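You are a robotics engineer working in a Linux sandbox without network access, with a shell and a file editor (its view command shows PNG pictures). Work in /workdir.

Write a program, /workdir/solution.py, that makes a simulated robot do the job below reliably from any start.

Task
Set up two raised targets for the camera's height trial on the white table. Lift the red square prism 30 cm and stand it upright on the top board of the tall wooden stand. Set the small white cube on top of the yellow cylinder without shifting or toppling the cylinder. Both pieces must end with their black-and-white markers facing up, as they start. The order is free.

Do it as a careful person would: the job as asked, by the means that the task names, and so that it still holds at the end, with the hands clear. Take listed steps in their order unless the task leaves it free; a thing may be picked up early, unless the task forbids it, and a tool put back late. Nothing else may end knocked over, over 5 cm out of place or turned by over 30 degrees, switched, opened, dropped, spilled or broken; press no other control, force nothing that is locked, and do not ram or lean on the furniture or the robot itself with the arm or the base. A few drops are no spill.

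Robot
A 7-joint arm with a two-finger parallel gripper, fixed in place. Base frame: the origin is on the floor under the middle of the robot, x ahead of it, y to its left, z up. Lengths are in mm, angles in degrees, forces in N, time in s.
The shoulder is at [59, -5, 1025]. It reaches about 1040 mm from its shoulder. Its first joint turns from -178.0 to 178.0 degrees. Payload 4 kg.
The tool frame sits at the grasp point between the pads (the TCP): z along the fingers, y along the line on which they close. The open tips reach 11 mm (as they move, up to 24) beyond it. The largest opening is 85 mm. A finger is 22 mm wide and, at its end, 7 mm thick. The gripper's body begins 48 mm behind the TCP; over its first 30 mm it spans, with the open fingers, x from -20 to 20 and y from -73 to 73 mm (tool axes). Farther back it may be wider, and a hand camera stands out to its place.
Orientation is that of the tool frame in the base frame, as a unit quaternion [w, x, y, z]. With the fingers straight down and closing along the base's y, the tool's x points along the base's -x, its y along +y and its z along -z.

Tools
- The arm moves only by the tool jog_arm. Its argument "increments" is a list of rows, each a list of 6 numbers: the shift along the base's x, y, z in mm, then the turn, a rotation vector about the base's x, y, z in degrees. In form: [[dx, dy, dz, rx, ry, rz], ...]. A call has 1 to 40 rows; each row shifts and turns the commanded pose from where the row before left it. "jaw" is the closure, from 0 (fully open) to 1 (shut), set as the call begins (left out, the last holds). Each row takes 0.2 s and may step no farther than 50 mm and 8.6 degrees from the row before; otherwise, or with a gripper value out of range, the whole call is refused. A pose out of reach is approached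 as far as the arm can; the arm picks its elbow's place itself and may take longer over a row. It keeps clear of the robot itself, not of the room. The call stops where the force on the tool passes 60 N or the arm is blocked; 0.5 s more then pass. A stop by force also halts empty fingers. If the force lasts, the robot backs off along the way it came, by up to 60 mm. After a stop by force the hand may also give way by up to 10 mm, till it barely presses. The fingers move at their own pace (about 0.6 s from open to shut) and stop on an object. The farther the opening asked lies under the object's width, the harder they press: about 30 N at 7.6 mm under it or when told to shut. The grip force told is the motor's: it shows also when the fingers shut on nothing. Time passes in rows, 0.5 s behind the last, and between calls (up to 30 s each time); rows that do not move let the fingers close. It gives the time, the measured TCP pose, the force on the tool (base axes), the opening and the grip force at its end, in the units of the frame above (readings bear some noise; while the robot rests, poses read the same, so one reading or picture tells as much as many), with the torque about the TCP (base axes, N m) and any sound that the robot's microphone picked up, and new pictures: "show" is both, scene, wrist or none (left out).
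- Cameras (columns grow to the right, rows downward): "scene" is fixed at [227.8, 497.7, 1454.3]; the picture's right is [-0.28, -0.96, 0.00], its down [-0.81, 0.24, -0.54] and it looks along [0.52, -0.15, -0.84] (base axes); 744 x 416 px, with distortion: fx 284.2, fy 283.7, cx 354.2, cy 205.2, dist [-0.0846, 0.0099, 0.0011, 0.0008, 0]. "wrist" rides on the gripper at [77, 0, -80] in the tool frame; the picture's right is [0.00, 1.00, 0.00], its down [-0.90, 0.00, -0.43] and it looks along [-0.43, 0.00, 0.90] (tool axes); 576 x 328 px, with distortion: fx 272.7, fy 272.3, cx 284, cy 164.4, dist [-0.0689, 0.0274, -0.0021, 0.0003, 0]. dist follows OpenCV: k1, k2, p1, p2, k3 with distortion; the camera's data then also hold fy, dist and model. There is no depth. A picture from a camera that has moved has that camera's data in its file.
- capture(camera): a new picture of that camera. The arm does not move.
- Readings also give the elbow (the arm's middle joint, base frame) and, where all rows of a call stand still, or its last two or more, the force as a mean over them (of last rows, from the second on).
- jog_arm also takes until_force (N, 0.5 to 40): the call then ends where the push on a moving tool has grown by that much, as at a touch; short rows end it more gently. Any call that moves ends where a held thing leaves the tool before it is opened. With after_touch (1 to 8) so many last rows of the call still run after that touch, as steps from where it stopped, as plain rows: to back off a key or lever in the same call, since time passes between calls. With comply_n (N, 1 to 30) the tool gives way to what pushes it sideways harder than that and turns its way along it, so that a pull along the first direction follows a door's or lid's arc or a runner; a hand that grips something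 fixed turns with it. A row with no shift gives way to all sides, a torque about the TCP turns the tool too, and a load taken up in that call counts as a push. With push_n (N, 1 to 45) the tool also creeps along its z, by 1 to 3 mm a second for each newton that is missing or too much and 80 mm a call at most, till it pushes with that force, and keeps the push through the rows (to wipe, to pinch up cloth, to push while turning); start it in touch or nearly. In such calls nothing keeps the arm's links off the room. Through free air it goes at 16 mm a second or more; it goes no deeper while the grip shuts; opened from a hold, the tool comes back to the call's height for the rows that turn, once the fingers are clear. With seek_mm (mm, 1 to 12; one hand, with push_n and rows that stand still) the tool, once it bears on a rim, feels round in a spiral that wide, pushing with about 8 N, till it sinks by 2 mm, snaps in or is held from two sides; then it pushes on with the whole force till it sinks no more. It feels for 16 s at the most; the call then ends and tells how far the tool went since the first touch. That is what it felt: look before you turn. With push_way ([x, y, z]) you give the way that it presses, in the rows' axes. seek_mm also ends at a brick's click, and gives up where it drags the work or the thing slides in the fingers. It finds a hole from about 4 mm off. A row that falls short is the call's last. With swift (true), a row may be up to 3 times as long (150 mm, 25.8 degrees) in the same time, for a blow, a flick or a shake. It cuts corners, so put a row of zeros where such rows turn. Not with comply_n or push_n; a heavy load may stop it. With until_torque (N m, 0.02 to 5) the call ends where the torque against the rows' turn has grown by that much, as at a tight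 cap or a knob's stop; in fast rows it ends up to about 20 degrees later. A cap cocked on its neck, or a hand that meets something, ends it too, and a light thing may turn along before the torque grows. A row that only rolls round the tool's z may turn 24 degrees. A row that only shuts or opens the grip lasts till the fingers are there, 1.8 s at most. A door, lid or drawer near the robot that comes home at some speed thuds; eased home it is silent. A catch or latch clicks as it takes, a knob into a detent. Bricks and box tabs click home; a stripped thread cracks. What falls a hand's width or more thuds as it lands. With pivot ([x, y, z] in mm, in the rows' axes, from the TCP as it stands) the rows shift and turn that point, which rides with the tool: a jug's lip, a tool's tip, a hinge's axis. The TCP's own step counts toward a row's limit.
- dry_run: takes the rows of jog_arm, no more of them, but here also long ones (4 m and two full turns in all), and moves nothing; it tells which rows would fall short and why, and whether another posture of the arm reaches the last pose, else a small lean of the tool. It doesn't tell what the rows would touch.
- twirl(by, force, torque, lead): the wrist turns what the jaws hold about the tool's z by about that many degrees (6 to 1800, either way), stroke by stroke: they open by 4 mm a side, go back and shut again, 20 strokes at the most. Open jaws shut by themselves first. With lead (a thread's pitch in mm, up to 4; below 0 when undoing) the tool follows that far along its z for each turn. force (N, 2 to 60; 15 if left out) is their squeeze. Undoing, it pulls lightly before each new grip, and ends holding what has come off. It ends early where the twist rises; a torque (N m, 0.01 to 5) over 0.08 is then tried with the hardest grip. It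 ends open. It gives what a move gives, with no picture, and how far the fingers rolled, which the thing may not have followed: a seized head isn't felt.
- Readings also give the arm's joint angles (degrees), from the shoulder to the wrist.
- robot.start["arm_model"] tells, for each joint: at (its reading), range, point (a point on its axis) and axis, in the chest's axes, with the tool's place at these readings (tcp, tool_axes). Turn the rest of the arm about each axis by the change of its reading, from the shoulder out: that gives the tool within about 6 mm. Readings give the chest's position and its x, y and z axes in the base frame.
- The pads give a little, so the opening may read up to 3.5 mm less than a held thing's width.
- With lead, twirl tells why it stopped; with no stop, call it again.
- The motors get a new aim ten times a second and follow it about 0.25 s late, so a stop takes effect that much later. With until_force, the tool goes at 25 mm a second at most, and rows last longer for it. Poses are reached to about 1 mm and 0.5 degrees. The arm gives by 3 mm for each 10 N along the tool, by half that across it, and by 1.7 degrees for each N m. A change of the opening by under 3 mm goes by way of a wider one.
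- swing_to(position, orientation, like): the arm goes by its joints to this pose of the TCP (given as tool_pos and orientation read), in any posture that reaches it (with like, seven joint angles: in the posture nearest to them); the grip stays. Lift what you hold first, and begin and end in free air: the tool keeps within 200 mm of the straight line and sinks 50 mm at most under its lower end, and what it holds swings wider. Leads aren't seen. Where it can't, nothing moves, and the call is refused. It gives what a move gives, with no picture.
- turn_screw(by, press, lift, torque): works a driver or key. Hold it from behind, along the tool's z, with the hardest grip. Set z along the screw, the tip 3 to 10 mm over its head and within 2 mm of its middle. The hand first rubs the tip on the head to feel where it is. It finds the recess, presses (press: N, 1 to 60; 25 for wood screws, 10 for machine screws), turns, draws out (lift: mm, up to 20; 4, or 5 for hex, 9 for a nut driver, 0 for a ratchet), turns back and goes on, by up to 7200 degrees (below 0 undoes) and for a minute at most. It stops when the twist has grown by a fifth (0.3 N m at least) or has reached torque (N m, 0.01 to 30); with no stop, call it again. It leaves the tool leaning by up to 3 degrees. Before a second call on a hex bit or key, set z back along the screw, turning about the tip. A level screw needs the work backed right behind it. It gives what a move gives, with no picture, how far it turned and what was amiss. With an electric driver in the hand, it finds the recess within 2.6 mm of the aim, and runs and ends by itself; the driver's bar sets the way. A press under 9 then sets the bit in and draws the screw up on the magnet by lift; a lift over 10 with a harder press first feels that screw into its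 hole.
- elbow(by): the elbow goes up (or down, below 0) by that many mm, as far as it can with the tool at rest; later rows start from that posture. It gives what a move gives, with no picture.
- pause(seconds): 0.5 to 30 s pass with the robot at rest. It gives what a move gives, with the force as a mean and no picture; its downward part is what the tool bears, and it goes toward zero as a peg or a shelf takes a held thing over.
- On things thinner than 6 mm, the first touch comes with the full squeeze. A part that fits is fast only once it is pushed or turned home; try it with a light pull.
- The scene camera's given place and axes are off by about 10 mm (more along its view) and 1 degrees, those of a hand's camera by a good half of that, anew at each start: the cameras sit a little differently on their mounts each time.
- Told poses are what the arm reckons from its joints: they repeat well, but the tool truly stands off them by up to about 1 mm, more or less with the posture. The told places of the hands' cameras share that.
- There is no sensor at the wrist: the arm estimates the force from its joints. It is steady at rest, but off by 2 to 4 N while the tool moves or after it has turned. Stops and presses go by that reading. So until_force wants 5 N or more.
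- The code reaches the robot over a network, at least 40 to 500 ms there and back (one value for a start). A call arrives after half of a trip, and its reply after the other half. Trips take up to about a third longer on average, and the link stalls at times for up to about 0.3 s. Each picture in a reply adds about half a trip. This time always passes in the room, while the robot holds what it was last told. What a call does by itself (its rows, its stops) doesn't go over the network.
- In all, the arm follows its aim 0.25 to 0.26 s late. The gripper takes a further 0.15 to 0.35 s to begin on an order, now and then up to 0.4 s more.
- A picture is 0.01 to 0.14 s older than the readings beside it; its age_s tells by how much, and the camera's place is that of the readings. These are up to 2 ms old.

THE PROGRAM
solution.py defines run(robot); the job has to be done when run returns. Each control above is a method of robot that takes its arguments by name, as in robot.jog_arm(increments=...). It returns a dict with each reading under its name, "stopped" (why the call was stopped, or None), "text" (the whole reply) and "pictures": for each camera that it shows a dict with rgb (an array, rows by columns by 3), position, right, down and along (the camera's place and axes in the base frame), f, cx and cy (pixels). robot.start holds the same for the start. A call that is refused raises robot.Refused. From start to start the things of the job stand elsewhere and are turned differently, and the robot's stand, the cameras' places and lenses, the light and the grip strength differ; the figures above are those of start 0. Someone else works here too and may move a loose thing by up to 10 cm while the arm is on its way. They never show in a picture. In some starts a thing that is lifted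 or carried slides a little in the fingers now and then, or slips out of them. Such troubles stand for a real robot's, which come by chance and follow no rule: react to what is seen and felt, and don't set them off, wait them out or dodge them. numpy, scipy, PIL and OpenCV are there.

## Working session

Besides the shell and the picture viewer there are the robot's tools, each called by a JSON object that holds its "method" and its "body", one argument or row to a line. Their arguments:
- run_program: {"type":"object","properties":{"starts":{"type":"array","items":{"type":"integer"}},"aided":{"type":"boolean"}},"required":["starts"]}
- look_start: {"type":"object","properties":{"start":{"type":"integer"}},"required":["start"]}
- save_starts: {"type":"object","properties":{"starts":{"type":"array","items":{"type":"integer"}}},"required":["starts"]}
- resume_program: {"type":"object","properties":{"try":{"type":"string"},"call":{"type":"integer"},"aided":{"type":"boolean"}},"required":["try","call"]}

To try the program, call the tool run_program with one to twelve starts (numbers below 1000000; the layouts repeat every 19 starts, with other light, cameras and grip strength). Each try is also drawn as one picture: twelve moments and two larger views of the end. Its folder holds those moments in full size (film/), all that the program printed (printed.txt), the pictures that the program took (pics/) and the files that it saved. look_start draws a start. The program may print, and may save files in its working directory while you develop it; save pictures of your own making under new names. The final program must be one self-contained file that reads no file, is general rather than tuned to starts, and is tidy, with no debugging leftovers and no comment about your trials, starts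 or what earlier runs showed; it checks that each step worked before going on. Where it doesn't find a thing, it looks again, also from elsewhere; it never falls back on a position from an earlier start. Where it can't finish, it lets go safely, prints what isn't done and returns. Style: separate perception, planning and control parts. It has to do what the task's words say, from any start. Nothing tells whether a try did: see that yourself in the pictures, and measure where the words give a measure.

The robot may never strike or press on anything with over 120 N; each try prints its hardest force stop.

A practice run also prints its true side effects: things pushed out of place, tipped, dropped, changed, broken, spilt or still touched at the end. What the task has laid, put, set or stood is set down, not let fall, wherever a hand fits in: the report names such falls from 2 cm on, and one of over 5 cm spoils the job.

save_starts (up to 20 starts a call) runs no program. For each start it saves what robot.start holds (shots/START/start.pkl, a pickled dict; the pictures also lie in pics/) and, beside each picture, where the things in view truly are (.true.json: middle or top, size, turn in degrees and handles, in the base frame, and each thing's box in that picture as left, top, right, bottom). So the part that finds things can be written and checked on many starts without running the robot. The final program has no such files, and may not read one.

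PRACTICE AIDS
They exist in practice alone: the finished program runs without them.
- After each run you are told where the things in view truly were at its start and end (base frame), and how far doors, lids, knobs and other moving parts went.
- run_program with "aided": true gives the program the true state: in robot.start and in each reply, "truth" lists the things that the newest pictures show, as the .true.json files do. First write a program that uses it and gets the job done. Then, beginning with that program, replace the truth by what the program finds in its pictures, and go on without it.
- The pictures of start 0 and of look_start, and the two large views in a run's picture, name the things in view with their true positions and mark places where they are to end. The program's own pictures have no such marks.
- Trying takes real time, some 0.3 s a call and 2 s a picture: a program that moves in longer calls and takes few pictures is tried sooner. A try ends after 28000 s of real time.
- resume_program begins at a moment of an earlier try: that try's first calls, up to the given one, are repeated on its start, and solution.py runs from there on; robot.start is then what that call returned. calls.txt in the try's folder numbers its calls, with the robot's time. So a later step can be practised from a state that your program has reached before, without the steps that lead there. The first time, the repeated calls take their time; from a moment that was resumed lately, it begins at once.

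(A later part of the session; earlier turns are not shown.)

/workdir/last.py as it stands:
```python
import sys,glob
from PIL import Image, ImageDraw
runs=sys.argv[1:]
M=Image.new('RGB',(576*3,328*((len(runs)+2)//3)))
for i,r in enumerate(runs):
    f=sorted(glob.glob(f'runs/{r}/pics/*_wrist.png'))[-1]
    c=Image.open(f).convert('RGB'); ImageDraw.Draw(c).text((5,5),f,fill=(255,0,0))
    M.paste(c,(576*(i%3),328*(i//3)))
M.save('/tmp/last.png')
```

View /tmp/last.png

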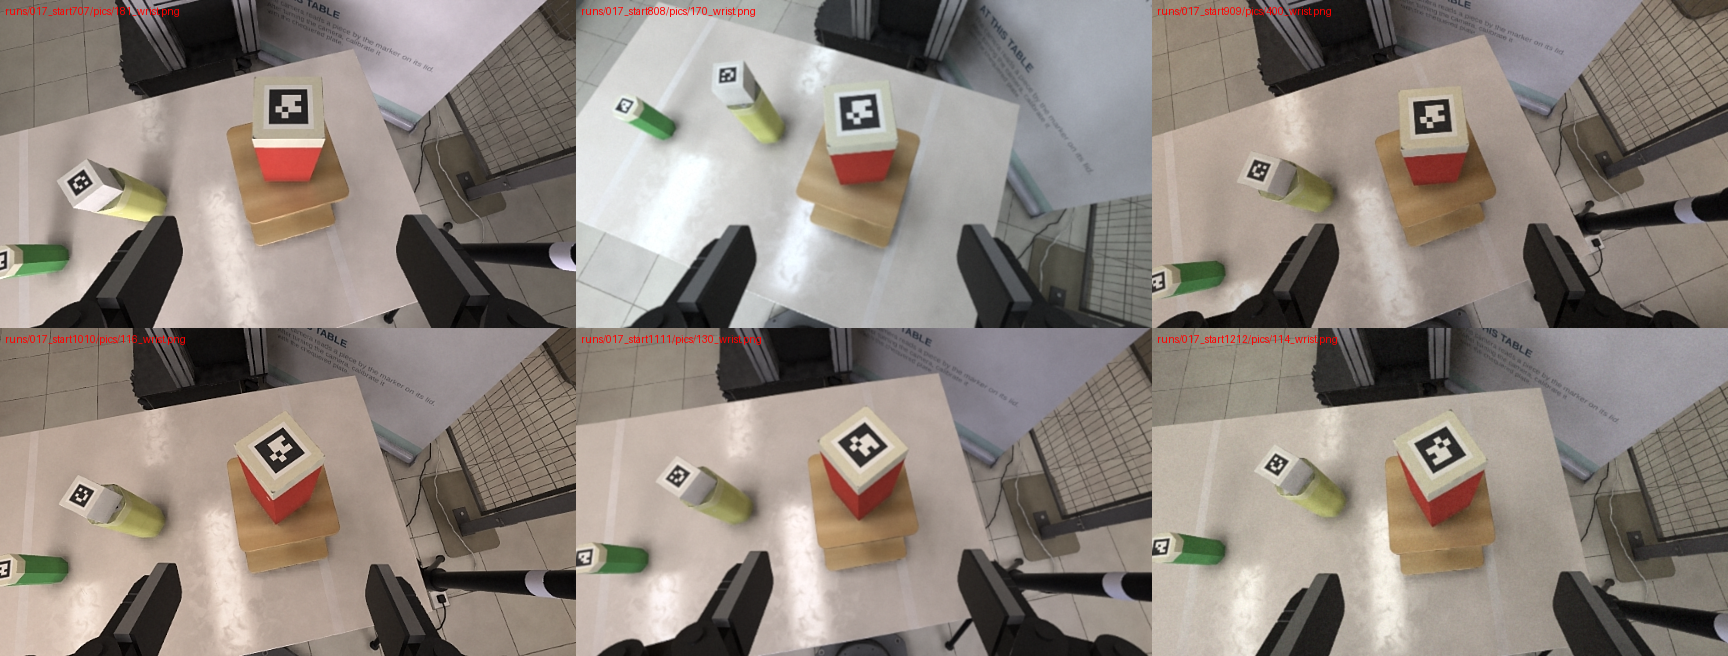

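View /workdir/runs/017_start909/film.png

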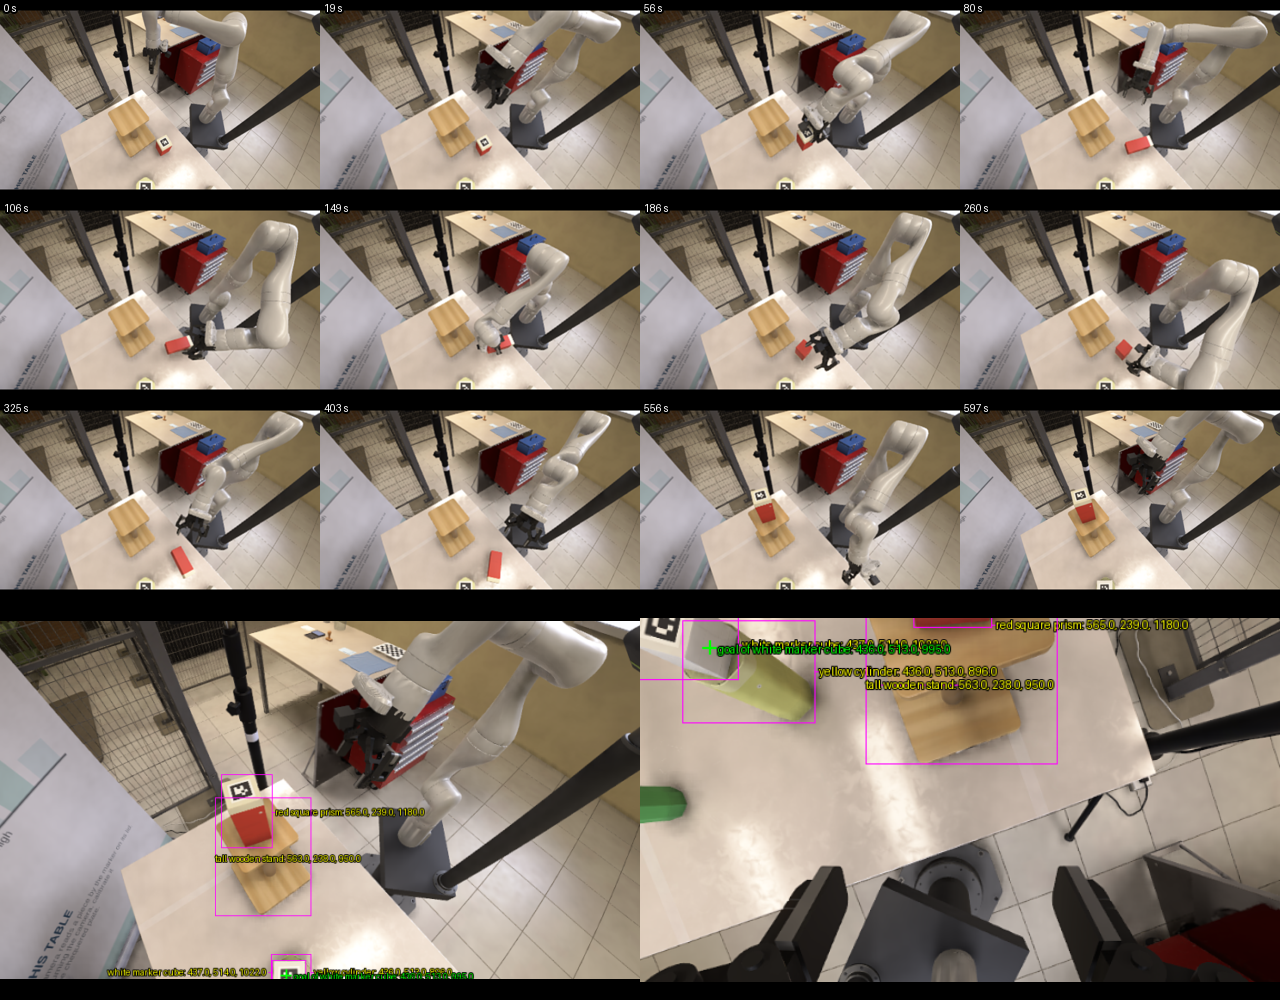

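{"method": "run_program", "body": {
  "starts": [1313,1414,1515,1616,1717,1818,1919]
}}

```text
start 1313: the program ran to its end; ended at 234 s after 139 calls; force stops 0; side effects: none; picture: runs/018_start1313/film.png
truly, at the start (base frame, mm): red square prism middle [156.0, 379.0, 880.0], turned -173.0 degrees; top of the tall wooden stand top [540.0, 309.0, 1100.0], turned -45.0 degrees; white marker cube middle [40.0, 597.0, 830.0], turned 3.0 degrees; yellow cylinder middle [331.0, 615.0, 896.0], turned -130.0 degrees; upper clamp knob middle [696.0, -146.0, 1109.0], turned to 0.0 degrees (shut 0.0, open 180.0); tall wooden stand middle [540.0, 309.0, 950.0], turned -45.0 degrees
truly, at the end (base frame, mm): red square prism middle [539.0, 312.0, 1180.0], turned 150.0 degrees; top of the tall wooden stand top [540.0, 309.0, 1100.0], turned -45.0 degrees; white marker cube middle [331.0, 616.0, 1022.0], turned -70.0 degrees; yellow cylinder middle [331.0, 615.0, 896.0], turned -130.0 degrees; tall wooden stand middle [540.0, 309.0, 950.0], turned -45.0 degrees
truly, parts that move: upper clamp knob turns from 0 (shut) to 180 (open) degrees: 0 at the start, 0 to 0 on the way, 0 at the end; camera swivel turns from -75 (shut) to 30 (open) degrees: -0 at the start, -0 to -0 on the way, -0 at the end
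Setback: the white cube has slid too far to be lifted high.
Done: both pieces stand in their places, markers up.

start 1414: the program ran to its end; ended at 177 s after 101 calls; force stops 0; side effects: none; picture: runs/018_start1414/film.png
truly, at the start (base frame, mm): red square prism middle [467.0, 300.0, 880.0], turned 0.0 degrees; top of the tall wooden stand top [647.0, 392.0, 1100.0], turned -45.0 degrees; white marker cube middle [125.0, 723.0, 830.0], turned -103.0 degrees; yellow cylinder middle [443.0, 640.0, 896.0], turned 71.0 degrees; upper clamp knob middle [802.0, -111.0, 1109.0], turned to 0.0 degrees (shut 0.0, open 180.0)
truly, at the end (base frame, mm): red square prism middle [648.0, 395.0, 1180.0], turned -30.0 degrees; white marker cube middle [443.0, 639.0, 1022.0], turned -120.0 degrees; yellow cylinder middle [443.0, 640.0, 896.0], turned 71.0 degrees
truly, parts that move: upper clamp knob turns from 0 (shut) to 180 (open) degrees: 0 at the start, 0 to 0 on the way, 0 at the end
Done: both pieces stand in their places, markers up.

start 1515: the program ran to its end; ended at 176 s after 108 calls; force stops 0; side effects: none; picture: runs/018_start1515/film.png
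truly, at the start (base frame, mm): red square prism middle [367.0, -101.0, 880.0], turned 21.0 degrees; top of the tall wooden stand top [348.0, -461.0, 1100.0], turned -135.0 degrees; white marker cube middle [701.0, 76.0, 830.0], turned -89.0 degrees; yellow cylinder middle [656.0, -313.0, 896.0], turned 120.0 degrees
truly, at the end (base frame, mm): red square prism middle [348.0, -460.0, 1180.0], turned 10.0 degrees; white marker cube middle [657.0, -313.0, 1022.0], turned -80.0 degrees; yellow cylinder middle [656.0, -313.0, 896.0], turned 120.0 degrees; tall wooden stand middle [348.0, -461.0, 950.0], turned -135.0 degrees
Done: both pieces stand in their places, markers up.

start 1616: the program ran to its end; ended at 189 s after 121 calls; force stops 0; side effects: none; picture: runs/018_start1616/film.png
truly, at the start (base frame, mm): red square prism middle [481.0, 624.0, 880.0], turned -172.0 degrees; top of the tall wooden stand top [537.0, 453.0, 1100.0], turned -45.0 degrees; white marker cube middle [210.0, 729.0, 830.0], turned -58.0 degrees; yellow cylinder middle [388.0, 702.0, 896.0], turned 7.0 degrees; upper clamp knob middle [731.0, -40.0, 1109.0], turned to 0.0 degrees (shut 0.0, open 180.0)
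truly, at the end (base frame, mm): red square prism middle [540.0, 455.0, 1180.0], turned -150.0 degrees; top of the tall wooden stand top [537.0, 453.0, 1100.0], turned -45.0 degrees; white marker cube middle [388.0, 703.0, 1022.0], turned -90.0 degrees; yellow cylinder middle [388.0, 702.0, 896.0], turned 7.0 degrees
truly, parts that move: upper clamp knob turns from 0 (shut) to 180 (open) degrees: 0 at the start, 0 to 0 on the way, 0 at the end
Done: both pieces stand in their places, markers up.

start 1717: the program ran to its end; ended at 271 s after 134 calls; force stops 0; side effects: none; picture: runs/018_start1717/film.png
truly, at the start (base frame, mm): red square prism middle [307.0, 192.0, 880.0], turned 31.0 degrees; top of the tall wooden stand top [605.0, 280.0, 1100.0], turned -45.0 degrees; white marker cube middle [176.0, 378.0, 830.0], turned 179.0 degrees; yellow cylinder middle [420.0, 532.0, 896.0], turned -30.0 degrees; upper clamp knob middle [767.0, -217.0, 1109.0], turned to 0.0 degrees (shut 0.0, open 180.0)
truly, at the end (base frame, mm): red square prism middle [606.0, 280.0, 1180.0], turned -30.0 degrees; top of the tall wooden stand top [605.0, 280.0, 1100.0], turned -45.0 degrees; white marker cube middle [421.0, 532.0, 1022.0], turned 120.0 degrees; yellow cylinder middle [420.0, 532.0, 896.0], turned -30.0 degrees; tall wooden stand middle [605.0, 280.0, 950.0], turned -45.0 degrees
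truly, parts that move: upper clamp knob turns from 0 (shut) to 180 (open) degrees: 0 at the start, 0 to 0 on the way, 0 at the end
Setback: the white cube left the fingers.
Done: both pieces stand in their places, markers up.

start 1818: the program ran to its end; ended at 154 s after 96 calls; force stops 0; side effects: none; picture: runs/018_start1818/film.png
truly, at the start (base frame, mm): red square prism middle [269.0, 415.0, 880.0], turned -168.0 degrees; top of the tall wooden stand top [566.0, 382.0, 1100.0], turned -45.0 degrees; white marker cube middle [83.0, 483.0, 830.0], turned 72.0 degrees; yellow cylinder middle [409.0, 617.0, 896.0], turned -9.0 degrees; upper clamp knob middle [731.0, -111.0, 1109.0], turned to 0.0 degrees (shut 0.0, open 180.0); tall wooden stand middle [566.0, 382.0, 950.0], turned -45.0 degrees
truly, at the end (base frame, mm): red square prism middle [567.0, 384.0, 1180.0], turned 150.0 degrees; top of the tall wooden stand top [566.0, 382.0, 1100.0], turned -45.0 degrees; white marker cube middle [409.0, 617.0, 1022.0], turned 10.0 degrees; yellow cylinder middle [409.0, 617.0, 896.0], turned -9.0 degrees
truly, parts that move: upper clamp knob turns from 0 (shut) to 180 (open) degrees: 0 at the start, 0 to 0 on the way, 0 at the end
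Done: both pieces stand in their places, markers up.

start 1919: the program ran to its end; ended at 170 s after 97 calls; force stops 0; side effects: none; picture: runs/018_start1919/film.png
truly, at the start (base frame, mm): red square prism middle [337.0, 433.0, 880.0], turned 34.0 degrees; top of the tall wooden stand top [641.0, 349.0, 1100.0], turned -45.0 degrees; white marker cube middle [364.0, 694.0, 830.0], turned 30.0 degrees; yellow cylinder middle [477.0, 639.0, 896.0], turned 40.0 degrees
truly, at the end (base frame, mm): red square prism middle [644.0, 350.0, 1180.0], turned -10.0 degrees; top of the tall wooden stand top [641.0, 349.0, 1100.0], turned -45.0 degrees; white marker cube middle [477.0, 639.0, 1022.0], turned 20.0 degrees; yellow cylinder middle [477.0, 639.0, 896.0], turned 40.0 degrees
Done: both pieces stand in their places, markers up.
```

```bash
cd /workdir && python3 last.py 018_start1313 018_start1414 018_start1515 018_start1616 018_start1717 018_start1818 018_start1919
for d in runs/017_* runs/018_*; do cmp -s solution.py $d/solution.py || echo "differs: $d"; done; echo compared
grep -nE "open\(|pickle|truth|DEV|TEST|import |print\(" solution.py
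echo; for d in runs/016_* runs/017_* runs/018_*; do echo "$d dropped=$(grep -c 'left the fingers' $d/printed.txt) slid=$(grep -c 'slid too far' $d/printed.txt) other=$(grep Setback $d/printed.txt | grep -vcE 'left the fingers|slid too far')"; done
```

```text
compared
11:import itertools
12:from dataclasses import dataclass
13:from functools import cached_property, lru_cache
15:import cv2
16:import numpy as np
17:from scipy.optimize import least_squares
18:from scipy.spatial import ConvexHull
19:from scipy.spatial.transform import Rotation
1444:            print(f"Setback: {trouble}.")
1799:        print(f"Not done: the {piece.name} is not in its place.")
1801:        print("Done: both pieces stand in their places, markers up.")

runs/016_start101 dropped=3 slid=1 other=1
runs/016_start202 dropped=0 slid=0 other=0
runs/016_start303 dropped=0 slid=0 other=0
runs/016_start404 dropped=1 slid=0 other=0
runs/016_start505 dropped=0 slid=0 other=0
runs/016_start606 dropped=0 slid=0 other=0
runs/017_start1010 dropped=0 slid=0 other=0
runs/017_start1111 dropped=0 slid=0 other=0
runs/017_start1212 dropped=0 slid=0 other=0
runs/017_start707 dropped=2 slid=0 other=0
runs/017_start808 dropped=1 slid=1 other=0
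runs/017_start909 dropped=2 slid=0 other=0
runs/018_start1313 dropped=0 slid=1 other=0
runs/018_start1414 dropped=0 slid=0 other=0
runs/018_start1515 dropped=0 slid=0 other=0
runs/018_start1616 dropped=0 slid=0 other=0
runs/018_start1717 dropped=1 slid=0 other=0
runs/018_start1818 dropped=0 slid=0 other=0
runs/018_start1919 dropped=0 slid=0 other=0
```

View /tmp/last.png

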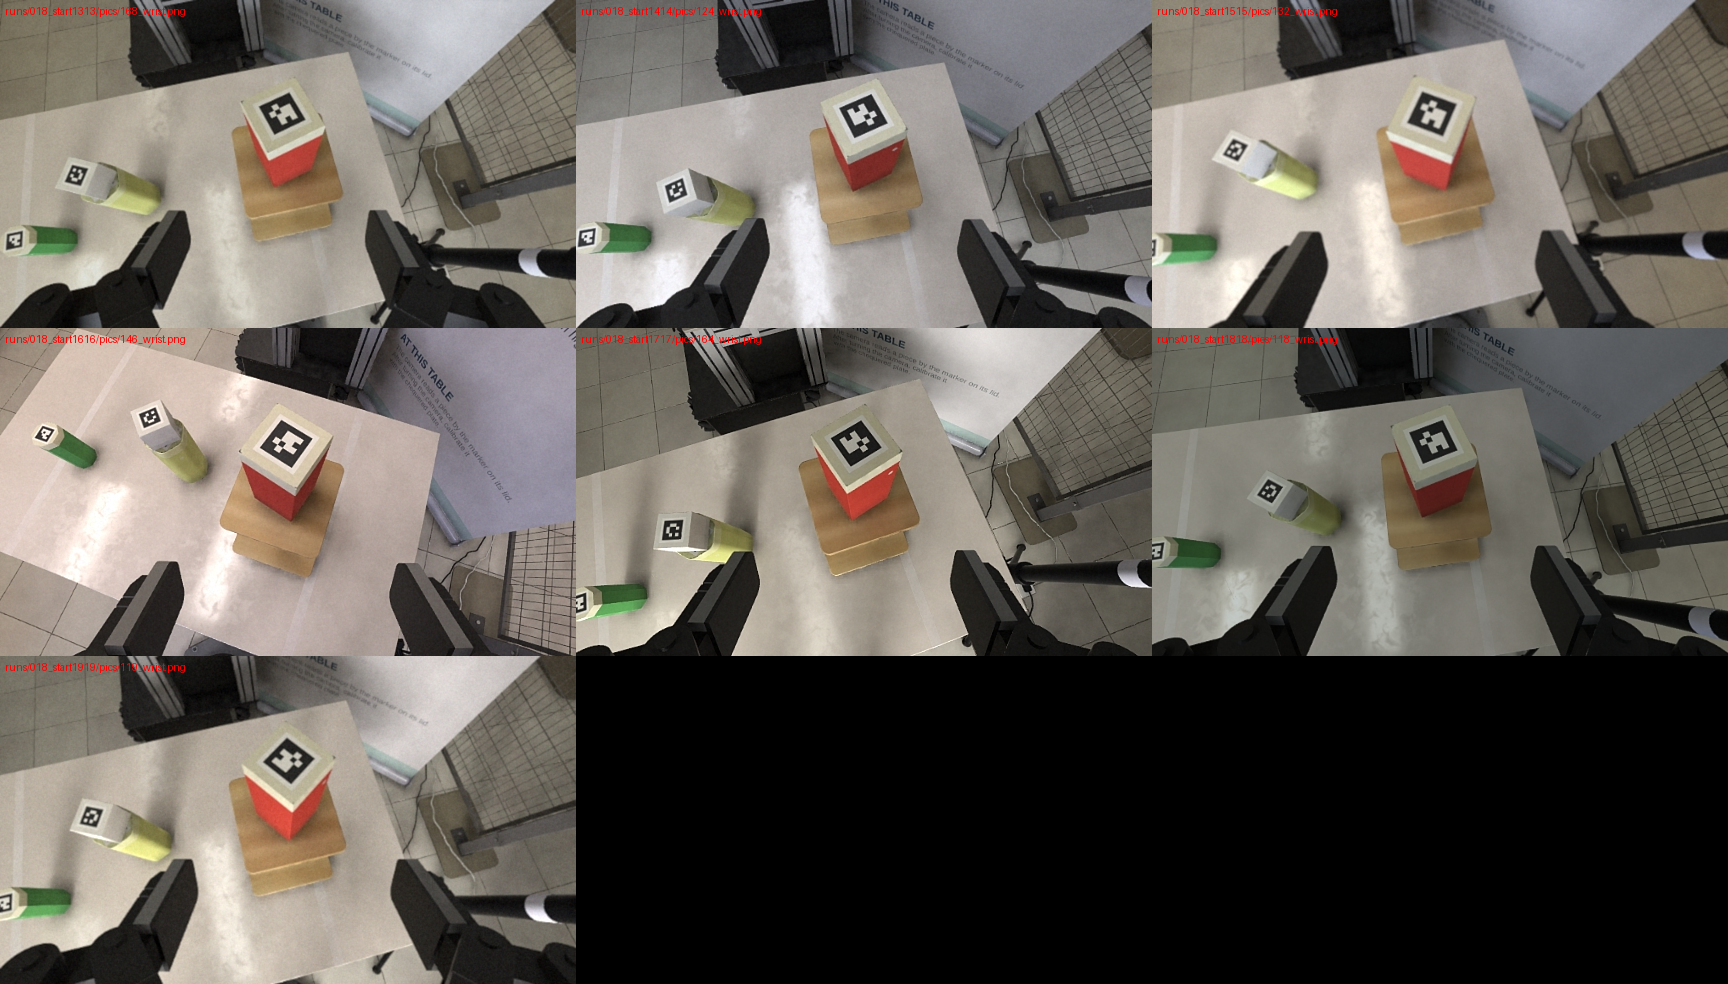

